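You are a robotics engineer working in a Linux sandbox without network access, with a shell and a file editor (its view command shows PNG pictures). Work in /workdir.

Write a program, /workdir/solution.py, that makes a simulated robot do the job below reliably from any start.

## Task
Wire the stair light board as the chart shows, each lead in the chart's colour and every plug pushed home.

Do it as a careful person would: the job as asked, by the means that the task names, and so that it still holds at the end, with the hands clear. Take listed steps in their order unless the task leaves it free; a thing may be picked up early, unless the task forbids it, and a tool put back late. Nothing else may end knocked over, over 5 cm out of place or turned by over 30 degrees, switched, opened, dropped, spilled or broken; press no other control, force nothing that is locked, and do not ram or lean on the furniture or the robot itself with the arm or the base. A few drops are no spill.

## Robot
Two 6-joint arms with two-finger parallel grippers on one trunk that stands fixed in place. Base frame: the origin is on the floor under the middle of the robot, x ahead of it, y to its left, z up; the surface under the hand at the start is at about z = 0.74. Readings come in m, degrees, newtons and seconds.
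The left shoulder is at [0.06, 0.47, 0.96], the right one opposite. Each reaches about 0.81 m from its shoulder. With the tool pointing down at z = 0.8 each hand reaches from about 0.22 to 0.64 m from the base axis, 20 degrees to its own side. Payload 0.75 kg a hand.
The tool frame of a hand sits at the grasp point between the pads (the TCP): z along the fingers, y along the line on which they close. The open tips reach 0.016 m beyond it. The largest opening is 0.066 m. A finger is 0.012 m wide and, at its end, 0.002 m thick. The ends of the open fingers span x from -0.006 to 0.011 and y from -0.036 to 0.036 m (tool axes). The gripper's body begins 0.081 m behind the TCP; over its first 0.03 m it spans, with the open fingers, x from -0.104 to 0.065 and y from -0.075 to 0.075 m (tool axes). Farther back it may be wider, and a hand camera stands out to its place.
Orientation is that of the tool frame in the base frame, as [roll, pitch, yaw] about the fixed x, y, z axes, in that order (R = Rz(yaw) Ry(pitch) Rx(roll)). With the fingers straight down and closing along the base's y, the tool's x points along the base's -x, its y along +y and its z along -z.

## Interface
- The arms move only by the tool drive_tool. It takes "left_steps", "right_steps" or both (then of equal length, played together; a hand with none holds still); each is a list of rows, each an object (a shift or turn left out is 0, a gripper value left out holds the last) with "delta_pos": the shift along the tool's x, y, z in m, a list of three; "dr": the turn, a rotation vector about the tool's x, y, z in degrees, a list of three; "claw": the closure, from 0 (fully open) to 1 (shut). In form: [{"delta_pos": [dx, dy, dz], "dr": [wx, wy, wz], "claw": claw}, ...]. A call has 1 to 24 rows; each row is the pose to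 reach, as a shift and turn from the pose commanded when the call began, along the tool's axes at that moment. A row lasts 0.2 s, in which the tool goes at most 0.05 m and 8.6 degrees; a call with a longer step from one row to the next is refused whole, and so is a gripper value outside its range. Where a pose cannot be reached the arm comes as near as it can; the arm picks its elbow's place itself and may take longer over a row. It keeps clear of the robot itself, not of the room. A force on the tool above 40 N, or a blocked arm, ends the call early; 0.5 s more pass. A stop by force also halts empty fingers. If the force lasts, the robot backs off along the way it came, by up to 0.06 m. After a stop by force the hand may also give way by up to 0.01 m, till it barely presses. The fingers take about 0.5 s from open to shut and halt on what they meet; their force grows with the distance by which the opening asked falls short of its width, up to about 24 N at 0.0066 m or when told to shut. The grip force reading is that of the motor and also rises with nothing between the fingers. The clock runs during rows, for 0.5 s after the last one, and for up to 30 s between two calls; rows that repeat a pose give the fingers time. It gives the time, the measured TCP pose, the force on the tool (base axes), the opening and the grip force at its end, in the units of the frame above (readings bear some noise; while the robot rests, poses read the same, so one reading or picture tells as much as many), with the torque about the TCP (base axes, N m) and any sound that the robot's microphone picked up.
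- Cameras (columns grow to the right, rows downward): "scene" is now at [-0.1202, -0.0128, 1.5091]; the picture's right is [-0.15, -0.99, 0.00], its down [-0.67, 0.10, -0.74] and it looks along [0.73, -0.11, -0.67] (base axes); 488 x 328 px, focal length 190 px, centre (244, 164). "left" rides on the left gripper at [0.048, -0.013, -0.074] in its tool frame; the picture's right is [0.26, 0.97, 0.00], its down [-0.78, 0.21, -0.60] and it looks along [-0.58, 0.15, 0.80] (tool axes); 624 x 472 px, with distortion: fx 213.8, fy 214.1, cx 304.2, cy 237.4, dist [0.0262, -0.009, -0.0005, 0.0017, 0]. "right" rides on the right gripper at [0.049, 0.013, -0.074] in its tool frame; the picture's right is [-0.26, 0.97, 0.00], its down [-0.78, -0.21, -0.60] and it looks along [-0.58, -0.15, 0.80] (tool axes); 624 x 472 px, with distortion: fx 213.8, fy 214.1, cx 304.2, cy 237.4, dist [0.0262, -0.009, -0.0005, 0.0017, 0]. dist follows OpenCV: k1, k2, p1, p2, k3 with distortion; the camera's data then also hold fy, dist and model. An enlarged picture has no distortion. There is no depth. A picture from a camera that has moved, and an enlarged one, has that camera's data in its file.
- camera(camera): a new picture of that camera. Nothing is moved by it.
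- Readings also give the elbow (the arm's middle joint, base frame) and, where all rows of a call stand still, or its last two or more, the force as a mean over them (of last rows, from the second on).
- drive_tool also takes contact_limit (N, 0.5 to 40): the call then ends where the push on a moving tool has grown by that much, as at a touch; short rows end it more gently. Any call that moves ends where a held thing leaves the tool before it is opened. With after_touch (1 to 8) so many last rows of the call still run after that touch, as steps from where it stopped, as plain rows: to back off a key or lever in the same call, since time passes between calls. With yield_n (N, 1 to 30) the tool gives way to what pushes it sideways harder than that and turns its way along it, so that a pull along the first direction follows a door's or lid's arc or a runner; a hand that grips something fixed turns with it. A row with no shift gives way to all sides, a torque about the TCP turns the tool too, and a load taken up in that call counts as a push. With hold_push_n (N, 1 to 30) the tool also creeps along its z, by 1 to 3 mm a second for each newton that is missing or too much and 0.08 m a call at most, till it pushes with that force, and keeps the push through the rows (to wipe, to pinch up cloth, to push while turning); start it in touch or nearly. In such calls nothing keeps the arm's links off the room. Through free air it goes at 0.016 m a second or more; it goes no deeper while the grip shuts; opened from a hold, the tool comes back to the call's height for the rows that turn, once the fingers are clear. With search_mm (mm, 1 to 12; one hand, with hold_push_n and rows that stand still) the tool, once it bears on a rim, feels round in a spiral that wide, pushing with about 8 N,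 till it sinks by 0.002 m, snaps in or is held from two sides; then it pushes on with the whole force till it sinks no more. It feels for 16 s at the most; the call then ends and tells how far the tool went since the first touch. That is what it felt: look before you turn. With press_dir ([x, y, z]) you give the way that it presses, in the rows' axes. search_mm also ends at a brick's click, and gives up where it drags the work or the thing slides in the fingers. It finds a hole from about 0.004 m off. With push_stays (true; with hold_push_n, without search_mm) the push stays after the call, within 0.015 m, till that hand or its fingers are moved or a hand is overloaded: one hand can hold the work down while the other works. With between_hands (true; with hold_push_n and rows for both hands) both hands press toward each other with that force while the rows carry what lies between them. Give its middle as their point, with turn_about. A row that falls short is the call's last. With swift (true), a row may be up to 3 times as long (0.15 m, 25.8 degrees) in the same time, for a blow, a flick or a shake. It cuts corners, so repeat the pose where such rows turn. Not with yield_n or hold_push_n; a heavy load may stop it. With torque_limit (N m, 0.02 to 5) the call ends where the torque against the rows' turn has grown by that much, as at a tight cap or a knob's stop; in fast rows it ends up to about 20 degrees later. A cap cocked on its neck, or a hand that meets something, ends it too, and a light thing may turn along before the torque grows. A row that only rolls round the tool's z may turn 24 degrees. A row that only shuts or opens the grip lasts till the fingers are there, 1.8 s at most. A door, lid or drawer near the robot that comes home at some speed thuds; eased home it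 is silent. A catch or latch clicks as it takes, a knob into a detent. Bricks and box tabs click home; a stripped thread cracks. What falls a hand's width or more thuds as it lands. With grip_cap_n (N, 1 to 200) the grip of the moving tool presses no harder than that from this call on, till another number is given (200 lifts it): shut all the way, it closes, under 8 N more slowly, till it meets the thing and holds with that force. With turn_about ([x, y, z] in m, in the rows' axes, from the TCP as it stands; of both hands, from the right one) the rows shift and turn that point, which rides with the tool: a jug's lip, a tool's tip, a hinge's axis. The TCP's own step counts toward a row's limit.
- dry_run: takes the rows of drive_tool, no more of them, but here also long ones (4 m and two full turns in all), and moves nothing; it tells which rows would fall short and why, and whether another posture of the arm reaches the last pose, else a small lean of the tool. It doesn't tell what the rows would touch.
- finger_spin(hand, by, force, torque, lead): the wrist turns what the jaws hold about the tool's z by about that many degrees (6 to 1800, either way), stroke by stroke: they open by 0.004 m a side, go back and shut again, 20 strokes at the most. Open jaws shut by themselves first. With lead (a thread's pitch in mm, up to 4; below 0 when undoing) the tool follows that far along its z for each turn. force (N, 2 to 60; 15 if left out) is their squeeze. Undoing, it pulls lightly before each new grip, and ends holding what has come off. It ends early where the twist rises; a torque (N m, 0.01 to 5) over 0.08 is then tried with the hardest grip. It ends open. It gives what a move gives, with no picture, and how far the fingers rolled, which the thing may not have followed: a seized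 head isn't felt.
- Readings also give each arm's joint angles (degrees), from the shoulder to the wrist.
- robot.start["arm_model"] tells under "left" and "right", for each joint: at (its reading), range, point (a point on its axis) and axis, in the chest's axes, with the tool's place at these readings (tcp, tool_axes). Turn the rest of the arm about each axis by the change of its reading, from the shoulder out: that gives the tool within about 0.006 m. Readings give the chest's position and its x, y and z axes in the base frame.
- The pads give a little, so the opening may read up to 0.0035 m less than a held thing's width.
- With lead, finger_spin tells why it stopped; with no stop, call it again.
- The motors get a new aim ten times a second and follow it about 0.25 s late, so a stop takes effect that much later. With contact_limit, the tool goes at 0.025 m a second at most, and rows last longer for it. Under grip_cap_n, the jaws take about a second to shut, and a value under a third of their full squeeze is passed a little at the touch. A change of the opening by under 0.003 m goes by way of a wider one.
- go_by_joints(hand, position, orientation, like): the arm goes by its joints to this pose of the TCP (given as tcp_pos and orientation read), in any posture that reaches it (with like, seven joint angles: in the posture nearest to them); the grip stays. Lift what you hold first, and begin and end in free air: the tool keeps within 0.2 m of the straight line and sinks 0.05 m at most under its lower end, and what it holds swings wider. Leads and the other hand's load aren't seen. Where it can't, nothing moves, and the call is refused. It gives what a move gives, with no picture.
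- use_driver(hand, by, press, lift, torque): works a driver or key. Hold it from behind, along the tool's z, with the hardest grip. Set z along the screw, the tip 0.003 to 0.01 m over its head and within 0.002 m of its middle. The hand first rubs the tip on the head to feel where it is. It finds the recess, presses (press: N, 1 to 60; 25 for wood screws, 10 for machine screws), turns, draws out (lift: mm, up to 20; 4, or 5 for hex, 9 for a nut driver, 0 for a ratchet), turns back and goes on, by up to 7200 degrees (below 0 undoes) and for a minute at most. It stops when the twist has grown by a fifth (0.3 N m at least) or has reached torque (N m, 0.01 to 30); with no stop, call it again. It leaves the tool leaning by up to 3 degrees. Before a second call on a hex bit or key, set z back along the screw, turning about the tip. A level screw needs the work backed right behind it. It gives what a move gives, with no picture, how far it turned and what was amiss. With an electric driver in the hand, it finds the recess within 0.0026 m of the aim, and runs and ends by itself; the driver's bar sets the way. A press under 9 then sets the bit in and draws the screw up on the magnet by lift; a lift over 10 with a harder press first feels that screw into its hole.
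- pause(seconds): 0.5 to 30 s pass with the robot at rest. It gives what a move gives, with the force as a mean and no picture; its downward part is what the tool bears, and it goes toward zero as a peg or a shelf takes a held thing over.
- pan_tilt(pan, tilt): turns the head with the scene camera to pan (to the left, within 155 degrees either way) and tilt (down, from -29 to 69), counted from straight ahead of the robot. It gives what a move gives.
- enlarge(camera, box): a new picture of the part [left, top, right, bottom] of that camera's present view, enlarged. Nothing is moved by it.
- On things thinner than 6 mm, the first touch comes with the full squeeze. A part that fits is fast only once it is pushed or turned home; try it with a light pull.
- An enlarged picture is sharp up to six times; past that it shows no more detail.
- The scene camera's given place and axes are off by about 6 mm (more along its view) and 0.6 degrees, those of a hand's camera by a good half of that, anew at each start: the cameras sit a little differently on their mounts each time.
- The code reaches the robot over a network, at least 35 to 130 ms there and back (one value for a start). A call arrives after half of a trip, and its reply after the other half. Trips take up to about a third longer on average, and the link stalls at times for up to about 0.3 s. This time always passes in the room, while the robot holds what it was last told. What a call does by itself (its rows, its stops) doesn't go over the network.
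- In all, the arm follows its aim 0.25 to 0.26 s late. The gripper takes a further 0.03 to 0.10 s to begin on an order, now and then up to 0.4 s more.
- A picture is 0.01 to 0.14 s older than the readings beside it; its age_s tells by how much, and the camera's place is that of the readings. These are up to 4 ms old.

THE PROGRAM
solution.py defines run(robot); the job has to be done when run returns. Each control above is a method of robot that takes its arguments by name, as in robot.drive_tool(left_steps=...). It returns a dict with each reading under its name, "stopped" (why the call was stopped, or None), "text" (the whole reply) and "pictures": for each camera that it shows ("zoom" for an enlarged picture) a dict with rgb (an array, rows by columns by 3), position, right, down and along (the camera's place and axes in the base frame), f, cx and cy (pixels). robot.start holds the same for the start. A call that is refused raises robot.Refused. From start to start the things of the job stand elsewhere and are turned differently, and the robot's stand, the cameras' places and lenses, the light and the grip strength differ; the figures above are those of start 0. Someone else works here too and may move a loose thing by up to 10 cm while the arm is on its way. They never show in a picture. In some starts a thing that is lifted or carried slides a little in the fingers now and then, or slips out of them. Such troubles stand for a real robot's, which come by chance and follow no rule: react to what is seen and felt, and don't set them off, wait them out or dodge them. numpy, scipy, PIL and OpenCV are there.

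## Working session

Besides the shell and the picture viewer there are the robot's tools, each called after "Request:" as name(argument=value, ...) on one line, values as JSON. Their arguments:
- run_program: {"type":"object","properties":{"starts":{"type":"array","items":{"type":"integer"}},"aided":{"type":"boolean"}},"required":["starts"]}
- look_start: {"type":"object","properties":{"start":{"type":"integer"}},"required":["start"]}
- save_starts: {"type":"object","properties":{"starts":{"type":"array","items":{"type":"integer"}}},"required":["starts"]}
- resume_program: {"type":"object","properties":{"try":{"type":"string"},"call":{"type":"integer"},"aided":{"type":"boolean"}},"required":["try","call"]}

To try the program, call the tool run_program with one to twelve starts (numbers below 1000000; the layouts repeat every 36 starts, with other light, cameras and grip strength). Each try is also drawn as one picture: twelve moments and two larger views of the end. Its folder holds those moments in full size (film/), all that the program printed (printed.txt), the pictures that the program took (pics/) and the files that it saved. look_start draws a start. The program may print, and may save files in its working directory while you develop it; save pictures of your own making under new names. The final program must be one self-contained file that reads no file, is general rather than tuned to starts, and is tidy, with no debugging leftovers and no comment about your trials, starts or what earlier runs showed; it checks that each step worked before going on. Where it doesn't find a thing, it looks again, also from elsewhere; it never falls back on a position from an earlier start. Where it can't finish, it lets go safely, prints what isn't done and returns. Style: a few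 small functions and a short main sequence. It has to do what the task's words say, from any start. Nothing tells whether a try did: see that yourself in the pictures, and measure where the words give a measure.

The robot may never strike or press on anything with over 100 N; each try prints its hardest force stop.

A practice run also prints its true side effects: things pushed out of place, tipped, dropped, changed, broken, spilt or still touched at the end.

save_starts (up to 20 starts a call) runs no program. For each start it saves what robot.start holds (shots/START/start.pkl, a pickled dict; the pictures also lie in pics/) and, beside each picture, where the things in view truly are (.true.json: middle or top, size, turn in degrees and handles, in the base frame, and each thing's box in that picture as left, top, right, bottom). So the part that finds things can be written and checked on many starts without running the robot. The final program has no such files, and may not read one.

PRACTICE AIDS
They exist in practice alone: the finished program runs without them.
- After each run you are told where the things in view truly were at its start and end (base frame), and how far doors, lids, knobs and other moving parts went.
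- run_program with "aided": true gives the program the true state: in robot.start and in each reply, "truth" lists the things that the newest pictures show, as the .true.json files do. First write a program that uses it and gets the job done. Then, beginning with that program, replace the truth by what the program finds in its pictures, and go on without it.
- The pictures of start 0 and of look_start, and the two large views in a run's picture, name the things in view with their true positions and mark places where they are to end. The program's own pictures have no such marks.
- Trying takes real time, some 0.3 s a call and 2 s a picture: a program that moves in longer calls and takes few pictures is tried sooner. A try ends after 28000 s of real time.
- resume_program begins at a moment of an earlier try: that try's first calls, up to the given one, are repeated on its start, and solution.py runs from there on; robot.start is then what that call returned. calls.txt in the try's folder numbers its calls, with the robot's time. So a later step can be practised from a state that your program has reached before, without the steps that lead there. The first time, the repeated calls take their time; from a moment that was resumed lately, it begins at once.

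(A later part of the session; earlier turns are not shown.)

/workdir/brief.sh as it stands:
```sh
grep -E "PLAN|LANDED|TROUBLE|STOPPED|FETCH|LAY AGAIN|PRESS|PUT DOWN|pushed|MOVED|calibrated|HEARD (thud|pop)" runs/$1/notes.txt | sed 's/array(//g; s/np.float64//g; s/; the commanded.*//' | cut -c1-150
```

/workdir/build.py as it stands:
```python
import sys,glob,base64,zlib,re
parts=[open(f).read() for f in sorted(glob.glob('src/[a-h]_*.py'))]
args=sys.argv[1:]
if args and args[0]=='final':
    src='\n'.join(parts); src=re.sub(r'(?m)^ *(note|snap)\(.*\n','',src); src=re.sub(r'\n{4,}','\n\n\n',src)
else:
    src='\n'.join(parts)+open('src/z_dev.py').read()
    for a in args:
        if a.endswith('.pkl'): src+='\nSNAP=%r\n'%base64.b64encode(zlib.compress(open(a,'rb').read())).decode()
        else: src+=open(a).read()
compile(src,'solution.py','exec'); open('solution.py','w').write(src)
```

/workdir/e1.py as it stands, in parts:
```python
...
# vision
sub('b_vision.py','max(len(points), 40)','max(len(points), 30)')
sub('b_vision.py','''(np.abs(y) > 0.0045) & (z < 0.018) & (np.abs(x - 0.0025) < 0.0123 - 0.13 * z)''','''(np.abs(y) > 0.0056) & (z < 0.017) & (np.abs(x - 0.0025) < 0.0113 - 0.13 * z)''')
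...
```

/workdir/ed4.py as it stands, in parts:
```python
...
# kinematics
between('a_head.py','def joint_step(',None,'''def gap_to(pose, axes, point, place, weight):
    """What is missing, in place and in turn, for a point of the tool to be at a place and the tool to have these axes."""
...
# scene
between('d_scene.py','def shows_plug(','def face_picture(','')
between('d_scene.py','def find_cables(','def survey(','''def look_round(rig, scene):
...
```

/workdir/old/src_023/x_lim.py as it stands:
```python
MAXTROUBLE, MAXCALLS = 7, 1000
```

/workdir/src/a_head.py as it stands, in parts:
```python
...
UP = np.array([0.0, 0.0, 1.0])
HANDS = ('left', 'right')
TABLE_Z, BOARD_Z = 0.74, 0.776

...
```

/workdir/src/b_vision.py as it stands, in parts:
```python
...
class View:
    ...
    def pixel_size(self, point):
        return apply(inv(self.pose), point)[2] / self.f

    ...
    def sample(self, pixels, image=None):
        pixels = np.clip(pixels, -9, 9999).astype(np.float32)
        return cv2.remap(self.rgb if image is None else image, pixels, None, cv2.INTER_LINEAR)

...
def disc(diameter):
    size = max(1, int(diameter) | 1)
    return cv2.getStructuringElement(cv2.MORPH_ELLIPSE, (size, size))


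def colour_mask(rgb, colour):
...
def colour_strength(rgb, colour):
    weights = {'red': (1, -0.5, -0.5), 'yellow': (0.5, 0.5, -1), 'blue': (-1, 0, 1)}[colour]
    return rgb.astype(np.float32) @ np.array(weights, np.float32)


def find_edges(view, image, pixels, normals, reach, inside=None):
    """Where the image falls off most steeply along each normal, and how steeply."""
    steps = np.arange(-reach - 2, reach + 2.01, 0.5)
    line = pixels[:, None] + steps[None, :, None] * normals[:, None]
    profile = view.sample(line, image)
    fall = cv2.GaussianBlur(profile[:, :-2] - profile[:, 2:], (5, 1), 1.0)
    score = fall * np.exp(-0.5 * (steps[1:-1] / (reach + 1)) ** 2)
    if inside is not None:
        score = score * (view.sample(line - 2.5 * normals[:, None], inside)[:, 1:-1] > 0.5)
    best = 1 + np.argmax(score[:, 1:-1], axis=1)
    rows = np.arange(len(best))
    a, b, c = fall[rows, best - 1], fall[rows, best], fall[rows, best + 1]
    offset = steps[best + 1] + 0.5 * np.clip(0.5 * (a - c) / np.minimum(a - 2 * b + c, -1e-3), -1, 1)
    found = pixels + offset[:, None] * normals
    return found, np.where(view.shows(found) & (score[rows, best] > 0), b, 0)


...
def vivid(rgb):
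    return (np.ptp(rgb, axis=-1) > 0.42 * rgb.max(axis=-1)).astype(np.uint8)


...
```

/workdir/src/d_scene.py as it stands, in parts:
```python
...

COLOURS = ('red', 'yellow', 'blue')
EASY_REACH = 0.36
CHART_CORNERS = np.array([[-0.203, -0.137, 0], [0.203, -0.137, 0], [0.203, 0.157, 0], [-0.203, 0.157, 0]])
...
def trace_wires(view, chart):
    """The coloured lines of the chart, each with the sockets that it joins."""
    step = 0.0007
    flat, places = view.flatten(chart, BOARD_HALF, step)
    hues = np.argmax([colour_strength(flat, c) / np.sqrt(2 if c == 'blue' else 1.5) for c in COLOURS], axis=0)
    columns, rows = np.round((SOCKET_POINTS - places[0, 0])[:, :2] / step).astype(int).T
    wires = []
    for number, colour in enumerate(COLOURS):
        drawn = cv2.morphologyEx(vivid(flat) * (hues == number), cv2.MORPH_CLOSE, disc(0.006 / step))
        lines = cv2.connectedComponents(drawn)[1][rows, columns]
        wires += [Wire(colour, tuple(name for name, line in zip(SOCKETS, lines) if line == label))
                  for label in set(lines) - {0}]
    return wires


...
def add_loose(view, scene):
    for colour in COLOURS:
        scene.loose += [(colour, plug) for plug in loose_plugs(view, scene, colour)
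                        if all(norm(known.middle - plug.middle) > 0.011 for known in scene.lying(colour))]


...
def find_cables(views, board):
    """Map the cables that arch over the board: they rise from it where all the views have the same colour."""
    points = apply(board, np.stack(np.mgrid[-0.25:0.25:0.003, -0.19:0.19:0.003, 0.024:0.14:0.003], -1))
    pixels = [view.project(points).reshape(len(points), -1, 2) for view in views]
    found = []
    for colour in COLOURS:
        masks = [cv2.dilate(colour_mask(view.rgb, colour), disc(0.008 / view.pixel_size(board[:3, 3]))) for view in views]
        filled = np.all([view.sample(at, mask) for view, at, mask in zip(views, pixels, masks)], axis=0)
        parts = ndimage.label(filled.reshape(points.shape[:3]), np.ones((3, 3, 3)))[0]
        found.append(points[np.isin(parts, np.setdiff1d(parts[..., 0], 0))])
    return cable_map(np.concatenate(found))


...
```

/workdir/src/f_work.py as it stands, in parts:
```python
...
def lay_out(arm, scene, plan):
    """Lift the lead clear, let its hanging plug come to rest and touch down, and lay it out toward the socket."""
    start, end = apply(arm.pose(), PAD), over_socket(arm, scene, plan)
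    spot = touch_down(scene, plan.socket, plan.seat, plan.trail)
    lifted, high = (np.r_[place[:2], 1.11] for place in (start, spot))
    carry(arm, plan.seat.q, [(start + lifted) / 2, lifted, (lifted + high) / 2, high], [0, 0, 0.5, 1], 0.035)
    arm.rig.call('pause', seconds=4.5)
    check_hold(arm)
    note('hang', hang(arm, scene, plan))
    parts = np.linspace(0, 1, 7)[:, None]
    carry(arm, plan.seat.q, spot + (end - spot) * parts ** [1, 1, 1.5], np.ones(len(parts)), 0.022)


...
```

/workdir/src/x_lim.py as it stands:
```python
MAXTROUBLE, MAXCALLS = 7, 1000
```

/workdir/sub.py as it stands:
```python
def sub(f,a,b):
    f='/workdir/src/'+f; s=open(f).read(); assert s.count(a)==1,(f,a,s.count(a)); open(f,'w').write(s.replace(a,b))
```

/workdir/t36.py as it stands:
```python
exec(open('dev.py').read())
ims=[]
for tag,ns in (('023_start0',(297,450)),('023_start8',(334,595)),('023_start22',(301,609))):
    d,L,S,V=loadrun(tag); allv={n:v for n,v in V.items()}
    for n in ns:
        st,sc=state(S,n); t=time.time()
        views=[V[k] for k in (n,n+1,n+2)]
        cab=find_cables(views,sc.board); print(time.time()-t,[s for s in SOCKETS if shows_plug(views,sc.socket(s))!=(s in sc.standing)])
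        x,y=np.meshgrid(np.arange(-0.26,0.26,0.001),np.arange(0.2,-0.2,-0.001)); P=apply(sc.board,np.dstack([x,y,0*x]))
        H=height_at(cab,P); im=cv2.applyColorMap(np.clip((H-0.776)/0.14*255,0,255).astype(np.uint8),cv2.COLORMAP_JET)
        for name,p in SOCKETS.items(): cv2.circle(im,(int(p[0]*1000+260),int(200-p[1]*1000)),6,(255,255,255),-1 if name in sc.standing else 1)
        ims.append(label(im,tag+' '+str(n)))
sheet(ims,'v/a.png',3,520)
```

View /workdir/v/a.png

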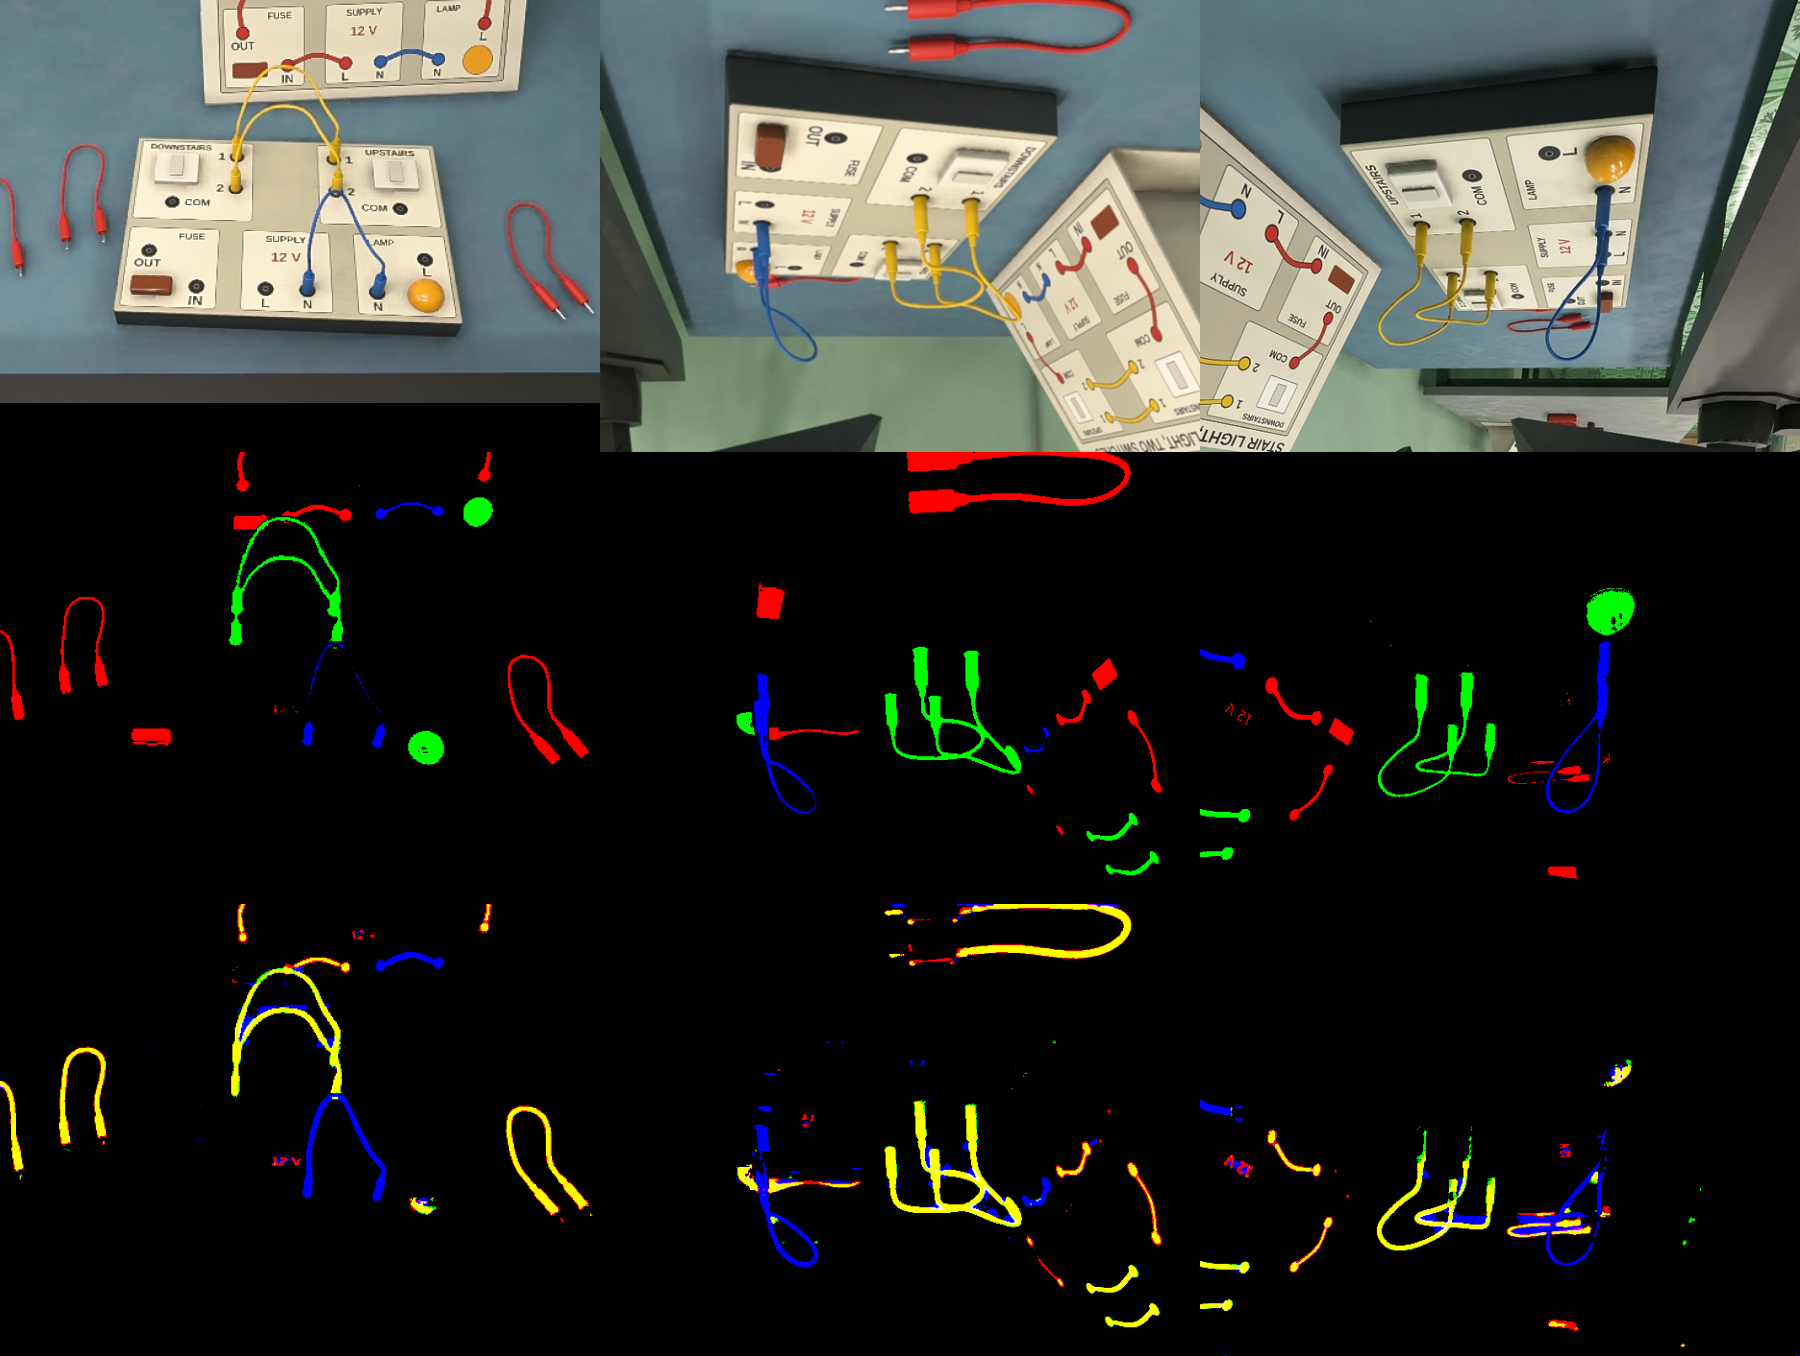

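```bash
cd /workdir; cat > ed5.py <<'EOF'
from sub import sub
sub('d_scene.py','''COLOURS = ('red', 'yellow', 'blue')
''','')
sub('a_head.py','''HANDS = ('left', 'right')
''','''HANDS, COLOURS = ('left', 'right'), ('red', 'yellow', 'blue')
''')
sub('b_vision.py','''def find_edges(''','''def tends_to(rgb, colour):
    """Where this one of the leads' colours is the nearest."""
    strengths = [colour_strength(rgb, other) / np.sqrt(2 if other == 'blue' else 1.5) for other in COLOURS]
    return np.argmax(strengths, axis=0) == COLOURS.index(colour)


def cable_mask(view, colour, near):
    """What has a lead's colour, thin lines that blend with their ground included, with a margin."""
    width = 0.008 / view.pixel_size(near)
    ridges = cv2.morphologyEx(colour_strength(view.rgb, colour), cv2.MORPH_TOPHAT, disc(width)) > 30
    return cv2.dilate(colour_mask(view.rgb, colour) | (ridges & tends_to(view.rgb, colour)), disc(width))


def find_edges(''')
sub('d_scene.py','''    hues = np.argmax([colour_strength(flat, c) / np.sqrt(2 if c == 'blue' else 1.5) for c in COLOURS], axis=0)
''','')
sub('d_scene.py','''    for number, colour in enumerate(COLOURS):
        drawn = cv2.morphologyEx(vivid(flat) * (hues == number),''','''    for colour in COLOURS:
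        drawn = cv2.morphologyEx(vivid(flat) * tends_to(flat, colour),''')
sub('d_scene.py','''        masks = [cv2.dilate(colour_mask(view.rgb, colour), disc(0.008 / view.pixel_size(board[:3, 3]))) for view in views]
        filled = np.all([view.sample(at, mask) for view, at, mask in zip(views, pixels, masks)], axis=0)
''','''        filled = np.all([view.sample(at, cable_mask(view, colour, board[:3, 3])) for view, at in zip(views, pixels)], 0)
''')
EOF
python3 ed5.py; python3 t36.py; python3 build.py src/x_lim.py
```

```text
1.1870994567871094 []
1.07358980178833 []
0.9155979156494141 []
0.8720335960388184 []
0.8722226619720459 []
0.973562479019165 []
```

View /workdir/v/a.png

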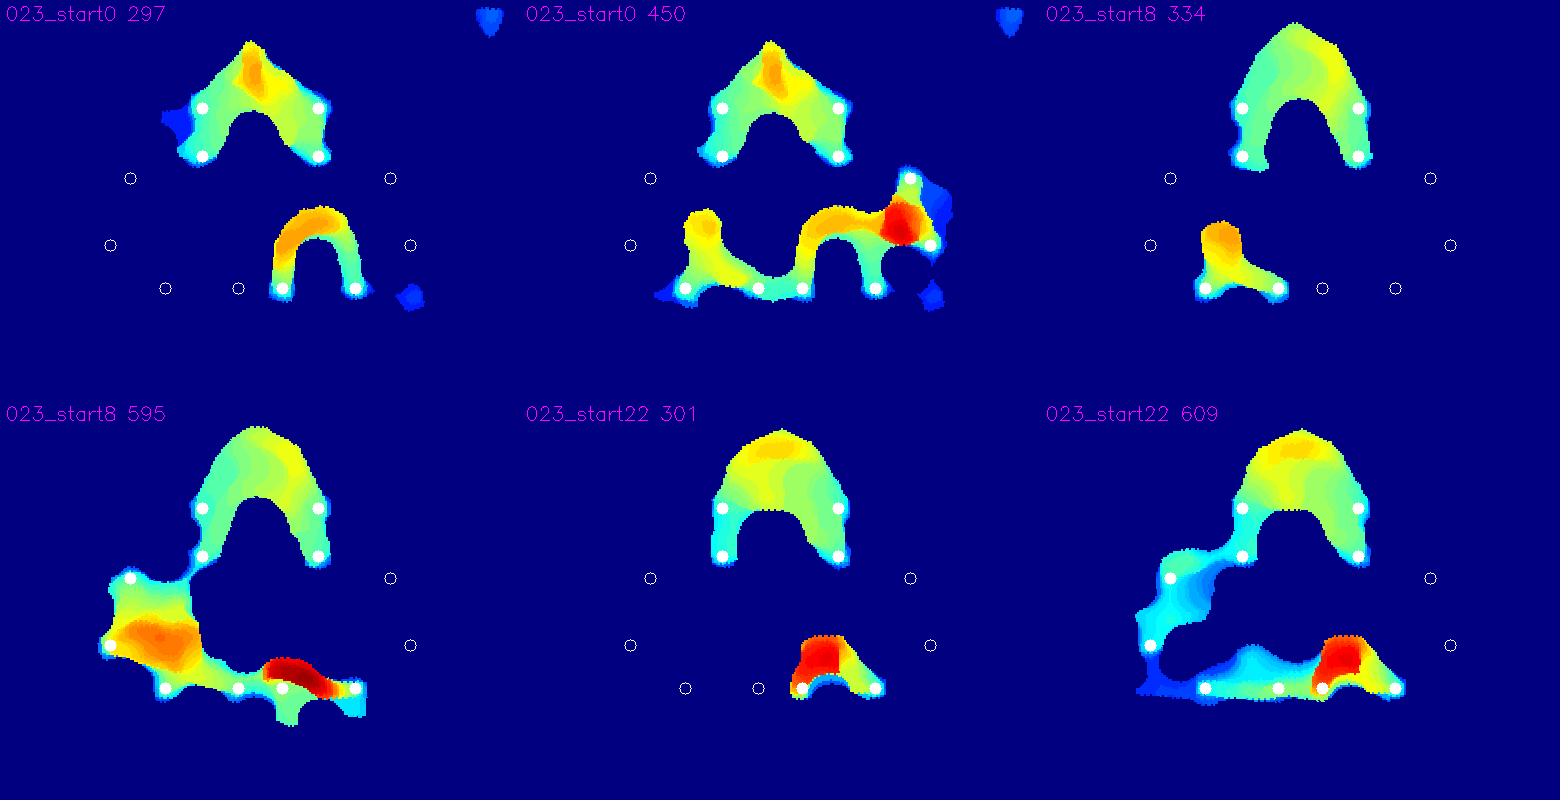

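```bash
cd /workdir; sed -i 's/np.r_\[place\[:2\], 1.11\]/np.r_[place[:2], 1.125]/' src/f_work.py; python3 build.py src/x_lim.py; cp -r src old/src_024
```

```text
(no output)
```

Request:
run_program(starts=[29,12,19,33,10,25], aided=true)

```text
start 29: the program ran to its end; ended at 1001 s after 634 calls; force stops 0; side effects: none; picture: runs/024_start29/film.png
truly, at the start (base frame, m): red lead middle [0.475, 0.232, 0.743]; red plug middle [0.409, 0.283, 0.746], turned -113.0 degrees; red plug middle [0.392, 0.245, 0.746], turned -113.0 degrees; red lead middle [0.543, -0.273, 0.743]; yellow lead middle [0.719, 0.365, 0.743]; yellow plug middle [0.638, 0.383, 0.746], turned -88.0 degrees; yellow plug middle [0.639, 0.341, 0.746], turned -88.0 degrees; yellow lead middle [0.622, -0.239, 0.743]; yellow plug middle [0.549, -0.198, 0.746], turned -105.0 degrees; yellow plug middle [0.538, -0.238, 0.746], turned -105.0 degrees; red lead middle [0.596, 0.49, 0.743]; red plug middle [0.513, 0.495, 0.746], turned -78.0 degrees; red plug middle [0.521, 0.453, 0.746], turned -78.0 degrees; blue lead middle [0.612, -0.397, 0.743]; wiring board middle [0.539, 0.024, 0.767], turned -94.0 degrees
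truly, at the end (base frame, m): red lead middle [0.554, 0.178, 0.861]; red plug middle [0.505, 0.177, 0.789], turned -60.0 degrees; red plug middle [0.57, 0.152, 0.789], turned -1.0 degrees; red lead middle [0.528, -0.101, 0.864]; red plug middle [0.484, -0.122, 0.788], turned -57.0 degrees; red plug middle [0.552, -0.107, 0.789], turned 7.0 degrees; yellow lead middle [0.616, 0.018, 0.845]; yellow plug middle [0.587, 0.079, 0.789], turned -132.0 degrees; yellow plug middle [0.579, -0.037, 0.789], turned -16.0 degrees; yellow lead middle [0.665, 0.015, 0.841]; yellow plug middle [0.635, 0.075, 0.789], turned -164.0 degrees; yellow plug middle [0.627, -0.04, 0.789], turned -47.0 degrees; red lead middle [0.466, 0.072, 0.859]; red plug middle [0.453, 0.052, 0.789], turned -156.0 degrees; red plug middle [0.458, 0.125, 0.789], turned -145.0 degrees; blue lead middle [0.48, -0.021, 0.848]
red lead: the red plug has slipped in the fingers
yellow lead: no yellow lead is within reach
yellow lead: no yellow lead is within reach
yellow lead: no yellow lead is within reach
yellow lead: no yellow lead is within reach
yellow lead: no yellow lead is within reach
yellow lead: no yellow lead is within reach
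~~~~~~~~^^^^^^^^^^^^^^^^^^
  File "solution.py", line 1603, in lay_wire
    snap(rig, scene)
    ~~~~^^^^^^^^^^^^
  File "solution.py", line 1688, in snap
    if sum('TROUBLE' in n for n in NOTES) >= MAXTROUBLE or len(LOG) > MAXCALLS: raise SystemError('dev limit')
                                                                                ^^^^^^^^^^^^^^^^^^^^^^^^^^^^^^
SystemError: dev limit

8 troubles 634 calls 2667 s

start 12: the program ran to its end; ended at 821 s after 522 calls; force stops 0; side effects: none; picture: runs/024_start12/film.png
truly, at the start (base frame, m): red lead middle [0.556, 0.268, 0.743]; red plug middle [0.476, 0.292, 0.746], turned -93.0 degrees; red plug middle [0.474, 0.25, 0.746], turned -93.0 degrees; red lead middle [0.53, -0.309, 0.744]; red plug middle [0.45, -0.285, 0.746], turned -93.0 degrees; red plug middle [0.448, -0.327, 0.746], turned -92.0 degrees; yellow lead middle [0.435, 0.331, 0.743]; yellow plug middle [0.357, 0.359, 0.746], turned -95.0 degrees; yellow plug middle [0.353, 0.317, 0.746], turned -95.0 degrees; yellow lead middle [0.474, -0.254, 0.743]; yellow plug middle [0.41, -0.199, 0.746], turned -116.0 degrees; yellow plug middle [0.392, -0.237, 0.746], turned -116.0 degrees; red lead middle [0.509, 0.475, 0.743]; red plug middle [0.427, 0.492, 0.746], turned -87.0 degrees; red plug middle [0.429, 0.45, 0.746], turned -87.0 degrees; blue lead middle [0.606, -0.419, 0.743]
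truly, at the end (base frame, m): red lead middle [0.465, 0.183, 0.865]; red plug middle [0.42, 0.187, 0.789], turned -103.0 degrees; red plug middle [0.485, 0.16, 0.789], turned -32.0 degrees; red lead middle [0.414, -0.095, 0.857]; red plug middle [0.388, -0.111, 0.789], turned 163.0 degrees; red plug middle [0.456, -0.098, 0.789], turned -53.0 degrees; yellow lead middle [0.526, 0.026, 0.841]; yellow plug middle [0.499, 0.086, 0.789], turned -140.0 degrees; yellow plug middle [0.486, -0.029, 0.789], turned -21.0 degrees; yellow lead middle [0.575, 0.019, 0.833]; yellow plug middle [0.547, 0.081, 0.789], turned -153.0 degrees; yellow plug middle [0.534, -0.035, 0.789], turned -26.0 degrees; red lead middle [0.403, 0.098, 0.848]; red plug middle [0.372, 0.137, 0.789], turned -126.0 degrees; red plug middle [0.364, 0.065, 0.789], turned -10.0 degrees; blue lead middle [0.381, -0.013, 0.849]
All the leads are plugged home.
0 troubles 522 calls 2315 s

start 19: the program ran to its end; ended at 1082 s after 721 calls; force stops 1, the hardest at 41 N; side effects: none; picture: runs/024_start19/film.png
truly, at the start (base frame, m): red lead middle [0.335, 0.311, 0.743]; red plug middle [0.26, 0.349, 0.746], turned -102.0 degrees; red plug middle [0.251, 0.308, 0.746], turned -102.0 degrees; red lead middle [0.376, -0.23, 0.743]; red plug middle [0.292, -0.219, 0.746], turned -83.0 degrees; red plug middle [0.298, -0.26, 0.746], turned -83.0 degrees; yellow lead middle [0.334, 0.47, 0.743]; yellow plug middle [0.254, 0.447, 0.746], turned -59.0 degrees; yellow plug middle [0.275, 0.411, 0.746], turned -60.0 degrees; yellow lead middle [0.485, -0.153, 0.743]; yellow plug middle [0.407, -0.124, 0.746], turned -95.0 degrees; yellow plug middle [0.403, -0.166,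 0.746], turned -95.0 degrees; red lead middle [0.501, 0.53, 0.743]; red plug middle [0.419, 0.512, 0.746], turned -63.0 degrees; red plug middle [0.438, 0.475, 0.746], turned -63.0 degrees; blue lead middle [0.544, -0.396, 0.743]
truly, at the end (base frame, m): red lead middle [0.254, 0.145, 0.859]; red plug middle [0.266, 0.112, 0.789], turned -168.0 degrees; red plug middle [0.263, 0.184, 0.789], turned -84.0 degrees; red lead middle [0.333, -0.036, 0.853]; red plug middle [0.315, -0.059, 0.789], turned -154.0 degrees; red plug middle [0.381, -0.036, 0.789], turned -60.0 degrees; yellow lead middle [0.386, 0.085, 0.857]; yellow plug middle [0.401, 0.036, 0.789], turned 168.0 degrees; yellow plug middle [0.396, 0.152, 0.789], turned -155.0 degrees; yellow lead middle [0.482, 0.096, 0.834]; yellow plug middle [0.444, 0.154, 0.789], turned -157.0 degrees; yellow plug middle [0.449, 0.038, 0.789], turned -33.0 degrees; red lead middle [0.328, 0.217, 0.854]; red plug middle [0.372, 0.224, 0.789], turned -126.0 degrees; red plug middle [0.304, 0.241, 0.789], turned 1.0 degrees; blue lead middle [0.293, 0.035, 0.84]
blue lead: the blue plug was not made out between the fingers
blue lead: stopped in row 1 (right hand): the force on the tool passed its limit at 41 N (the readings are from after the stop); the commanded pose is now the measured one
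blue lead: the blue plug was not made out between the fingers
All the leads are plugged home.
3 troubles 721 calls 2969 s

start 33: the program ran to its end; ended at 784 s after 506 calls; force stops 0; side effects: blue lead a on the floor; blue lead b on the floor; picture: runs/024_start33/film.png
truly, at the start (base frame, m): red lead middle [0.536, 0.172, 0.743]; red plug middle [0.455, 0.195, 0.746], turned -91.0 degrees; red plug middle [0.455, 0.153, 0.746], turned -91.0 degrees; red lead middle [0.553, -0.382, 0.743]; red plug middle [0.481, -0.339, 0.746], turned -107.0 degrees; red plug middle [0.469, -0.379, 0.746], turned -107.0 degrees; yellow lead middle [0.546, 0.299, 0.743]; yellow plug middle [0.463, 0.292, 0.746], turned -71.0 degrees; yellow plug middle [0.476, 0.253, 0.746], turned -71.0 degrees; yellow lead middle [0.684, -0.304, 0.743]; yellow plug middle [0.599, -0.303, 0.746], turned -67.0 degrees; yellow plug middle [0.615, -0.342, 0.746], turned -67.0 degrees; red lead middle [0.705, 0.351, 0.743]; red plug middle [0.63, 0.389, 0.746], turned -102.0 degrees; red plug middle [0.622, 0.348, 0.746], turned -102.0 degrees; blue lead middle [0.692, -0.44, 0.743]
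truly, at the end (base frame, m): red lead middle [0.48, -0.025, 0.837]; red plug middle [0.441, 0.012, 0.789], turned -131.0 degrees; red plug middle [0.439, -0.061, 0.789], turned 3.0 degrees; red lead middle [0.553, -0.382, 0.743]; red plug middle [0.481, -0.339, 0.746], turned -107.0 degrees; red plug middle [0.469, -0.379, 0.746], turned -107.0 degrees; yellow lead middle [0.604, -0.086, 0.845]; yellow plug middle [0.572, -0.028, 0.789], turned -126.0 degrees; yellow plug middle [0.57, -0.144, 0.789], turned -30.0 degrees; yellow lead middle [0.651, -0.087, 0.846]; yellow plug middle [0.62, -0.029, 0.789], turned -125.0 degrees; yellow plug middle [0.618, -0.145, 0.789], turned -37.0 degrees; red lead middle [0.705, 0.351, 0.743]; red plug middle [0.63, 0.389, 0.746], turned -102.0 degrees; red plug middle [0.622, 0.348, 0.746], turned -102.0 degrees
yellow lead: the plug does not come out
blue lead: the blue plug has slipped in the fingers
blue lead: no blue lead is within reach
blue lead: no blue lead is within reach
blue lead: no blue lead is within reach
blue lead: no blue lead is within reach
blue lead: no blue lead is within reach
~~~~~~~~^^^^^^^^^^^^^^^^^^
  File "solution.py", line 1603, in lay_wire
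    snap(rig, scene)
    ~~~~^^^^^^^^^^^^
  File "solution.py", line 1688, in snap
    if sum('TROUBLE' in n for n in NOTES) >= MAXTROUBLE or len(LOG) > MAXCALLS: raise SystemError('dev limit')
                                                                                ^^^^^^^^^^^^^^^^^^^^^^^^^^^^^^
SystemError: dev limit

8 troubles 506 calls 1921 s

start 10: the program ran to its end; ended at 1221 s after 759 calls; force stops 0; side effects: none; picture: runs/024_start10/film.png
truly, at the start (base frame, m): red lead middle [0.567, 0.153, 0.743]; red plug middle [0.487, 0.18, 0.746], turned -94.0 degrees; red plug middle [0.484, 0.138, 0.746], turned -94.0 degrees; red lead middle [0.505, -0.442, 0.743]; red plug middle [0.447, -0.381, 0.746], turned -122.0 degrees; red plug middle [0.425, -0.417, 0.746], turned -122.0 degrees; yellow lead middle [0.408, 0.283, 0.743]; yellow plug middle [0.324, 0.277, 0.746], turned -71.0 degrees; yellow plug middle [0.338, 0.237, 0.746], turned -71.0 degrees; yellow lead middle [0.603, -0.286, 0.743]; yellow plug middle [0.521, -0.304, 0.746], turned -63.0 degrees; yellow plug middle [0.54, -0.341, 0.746], turned -63.0 degrees; red lead middle [0.587, 0.306, 0.743]; red plug middle [0.513, 0.346, 0.746], turned -104.0 degrees; red plug middle [0.503, 0.306, 0.746], turned -104.0 degrees; wiring board middle [0.494, -0.077, 0.767], turned -92.0 degrees
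truly, at the end (base frame, m): red lead middle [0.496, 0.055, 0.864]; red plug middle [0.451, 0.065, 0.789], turned -129.0 degrees; red plug middle [0.512, 0.031, 0.789], turned -23.0 degrees; red lead middle [0.414, -0.21, 0.856]; red plug middle [0.385, -0.227, 0.789], turned 171.0 degrees; red plug middle [0.454, -0.223, 0.788], turned -49.0 degrees; yellow lead middle [0.586, -0.117, 0.838]; yellow plug middle [0.564, -0.055, 0.789], turned -130.0 degrees; yellow plug middle [0.538, -0.168, 0.789], turned -22.0 degrees; yellow lead middle [0.535, -0.107, 0.822]; yellow plug middle [0.491, -0.157, 0.789], turned -106.0 degrees; yellow plug middle [0.517, -0.044, 0.789], turned -177.0 degrees; red lead middle [0.426, -0.021, 0.842]; red plug middle [0.397, 0.021, 0.789], turned -131.0 degrees; red plug middle [0.381, -0.05, 0.789], turned 4.0 degrees; blue lead middle [0.36, -0.137, 0.864]
yellow lead: stopped in row 10 (right hand): the held thing left the tool; the commanded pose is now the measured one
yellow lead: stopped in row 11 (right hand): the held thing left the tool; the commanded pose is now the measured one
yellow lead: the socket is not where it was seen
yellow lead: the fingers did not get round the plug
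blue lead: the blue plug did not go into supply N
All the leads are plugged home.
5 troubles 759 calls 3257 s

start 25: the program ran to its end; ended at 897 s after 592 calls; force stops 0; side effects: none; picture: runs/024_start25/film.png
truly, at the start (base frame, m): red lead middle [0.446, 0.19, 0.744]; red plug middle [0.364, 0.197, 0.746], turned -81.0 degrees; red plug middle [0.368, 0.155, 0.746], turned -78.0 degrees; red lead middle [0.416, -0.395, 0.743]; red plug middle [0.335, -0.375, 0.746], turned -90.0 degrees; red plug middle [0.335, -0.417, 0.746], turned -90.0 degrees; yellow lead middle [0.434, 0.241, 0.743]; yellow plug middle [0.357, 0.275, 0.746], turned -99.0 degrees; yellow plug middle [0.351, 0.233, 0.746], turned -98.0 degrees; yellow lead middle [0.579, -0.301, 0.743]; yellow plug middle [0.494, -0.301, 0.746], turned -68.0 degrees; yellow plug middle [0.509, -0.34, 0.746], turned -68.0 degrees; red lead middle [0.564, 0.307, 0.743]; red plug middle [0.5, 0.361, 0.746], turned -116.0 degrees; red plug middle [0.482, 0.323, 0.746], turned -116.0 degrees; blue lead middle [0.49, -0.499, 0.743]
truly, at the end (base frame, m): red lead middle [0.379, -0.014, 0.834]; red plug middle [0.338, 0.02, 0.789], turned -137.0 degrees; red plug middle [0.341, -0.052, 0.789], turned -10.0 degrees; red lead middle [0.439, -0.22, 0.863]; red plug middle [0.459, -0.199, 0.789], turned -145.0 degrees; red plug middle [0.393, -0.222, 0.789], turned -59.0 degrees; yellow lead middle [0.555, -0.065, 0.841]; yellow plug middle [0.519, -0.007, 0.789], turned -157.0 degrees; yellow plug middle [0.525, -0.123, 0.789], turned -29.0 degrees; yellow lead middle [0.489, -0.062, 0.859]; yellow plug middle [0.477, -0.126, 0.789], turned -38.0 degrees; yellow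 plug middle [0.471, -0.01, 0.789], turned 44.0 degrees; red lead middle [0.411, 0.047, 0.862]; red plug middle [0.446, 0.061, 0.789], turned 137.0 degrees; red plug middle [0.378, 0.078, 0.789], turned -136.0 degrees; blue lead middle [0.382, -0.119, 0.84]
red lead: the red plug has slipped in the fingers
All the leads are plugged home.
1 troubles 592 calls 2640 s
```

```bash
cd /workdir; cat > odd.sh <<'EOF'
for s in "$@"; do echo "== $s"; sh brief.sh $s | grep -vE "pushed True 1[2-6]|calibrated" | awk '{ if ($2=="PLAN" && $3+0<9 && $3!="NONE") next; if ($2=="LANDED" && $3!="None") next; print}' | cut -c1-135; done
EOF
sh odd.sh 024_start29 024_start12 024_start19 024_start33 024_start10 024_start25
```

```text
== 024_start29
[51] PLAN 13.1 right [ 0.55  -0.236  0.746] th90 g0 (0.3) -> upstairs 1 b55 sw15 (11.4) L[-11.  -0.]
[92] PLAN 32.8 left [0.563 0.056 0.783] th110 g8 (3.4) -> downstairs 1 b55 sw-15 (1.0)
[92] FETCH 1.7 left [0.563 0.056 0.783] th120 g0 (1.7)
[99] PUT DOWN 8.0 left [0.52  0.058 0.783] th120 g0 (1.2)
[260] pushed False 2.8
[263] TROUBLE the red plug has slipped in the fingers
[265] PUT DOWN 3.3 left [0.352 0.221 0.746] th80 g0 (0.1)
[278] PLAN 10.8 left [0.517 0.5   0.746] th70 g0 (0.6) -> supply L b40 sw-30 (9.2) L[  24. -194.]
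[316] PLAN 10.4 left [0.363 0.01  0.746] th100 g0 (0.2) -> fuse IN b55 sw-45 (7.9)
[598] PLAN NONE
[598] TROUBLE no yellow lead is within reach
[604] PLAN NONE
[604] TROUBLE no yellow lead is within reach
[610] PLAN NONE
[610] TROUBLE no yellow lead is within reach
[616] PLAN NONE
[616] TROUBLE no yellow lead is within reach
[622] PLAN NONE
[622] TROUBLE no yellow lead is within reach
[628] PLAN NONE
[628] TROUBLE no yellow lead is within reach
    if sum('TROUBLE' in n for n in NOTES) >= MAXTROUBLE or len(LOG) > MAXCALLS: raise SystemError('dev limit')
== 024_start12
== 024_start19
[186] pushed False 10.1
[197] PRESS 0.3 right [0.264 0.068 0.792] th35 g90 (0.3)
[252] TROUBLE the blue plug was not made out between the fingers
[254] PUT DOWN 6.0 right [ 0.324 -0.036  0.783] th80 g0 (0.2)
[297] STOPPED stopped in row 1 (right hand): the force on the tool passed its limit at 41 N (the readings are from after the stop)
[297] TROUBLE stopped in row 1 (right hand): the force on the tool passed its limit at 41 N (the readings are from after the stop)
[299] PUT DOWN 6.7 right [ 0.324 -0.036  0.783] th80 g0 (0.2)
[338] TROUBLE the blue plug was not made out between the fingers
[341] PUT DOWN 5.9 right [ 0.375 -0.026  0.783] th80 g0 (0.2)
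== 024_start33
[118] TROUBLE the plug does not come out
[121] PUT DOWN 4.6 right [ 0.471 -0.146  0.783] th100 g0 (0.1)
[378] pushed False -0.1
[381] TROUBLE the blue plug has slipped in the fingers
[383] PUT DOWN 3.6 right [ 0.328 -0.2    0.746] th80 g0 (0.1)
[388] HEARD thud, thud
[412] PLAN NONE
[412] TROUBLE no blue lead is within reach
[434] PLAN NONE
[434] TROUBLE no blue lead is within reach
[456] PLAN NONE
[456] TROUBLE no blue lead is within reach
[478] PLAN NONE
[478] TROUBLE no blue lead is within reach
[500] PLAN NONE
[500] TROUBLE no blue lead is within reach
    if sum('TROUBLE' in n for n in NOTES) >= MAXTROUBLE or len(LOG) > MAXCALLS: raise SystemError('dev limit')
== 024_start10
[57] STOPPED stopped in row 10 (right hand): the held thing left the tool
[57] HEARD thud, thud
[57] TROUBLE stopped in row 10 (right hand): the held thing left the tool
[64] board 0.98 14.0 MOVED
[78] STOPPED stopped in row 11 (right hand): the held thing left the tool
[78] HEARD thud
[78] TROUBLE stopped in row 11 (right hand): the held thing left the tool
[85] board 0.98 26.1 MOVED
[197] TROUBLE the socket is not where it was seen
[199] PUT DOWN 2.3 right [ 0.423 -0.228  0.78 ] th100 g0 (0.1)
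[209] board 0.9 18.9 MOVED
[212] PLAN 9.3 right [ 0.397 -0.208  0.78 ] th70 g0 (6.9) -> upstairs 2 b50 sw15 (1.9) L[-26. -35.]
[255] PLAN 10.3 right [ 0.489 -0.094  0.78 ] th80 g8 (1.2) -> downstairs 2 b40 sw15 (1.1)
[265] TROUBLE the fingers did not get round the plug
[273] PLAN 11.1 right [ 0.491 -0.111  0.78 ] th90 g8 (1.1) -> downstairs 2 b40 sw15 (1.1)
[464] pushed False 1.8
[466] TROUBLE the blue plug did not go into supply N
[468] PUT DOWN 3.7 right [ 0.438 -0.222  0.78 ] th80 g0 (0.1)
[551] pushed False 2.1
[561] pushed False 2.1
[574] pushed False 2.8
== 024_start25
[201] pushed True 17.6
[253] LAY AGAIN 1.7 left [0.339 0.025 0.79 ] th30 g90 (0.3) -> fuse IN b30 sw0 (1.4) L[  8. -36.]
[267] HEARD pop
[540] TROUBLE the red plug has slipped in the fingers
[542] PUT DOWN 10.9 left [0.306 0.207 0.746] th80 g0 (2.2)
```

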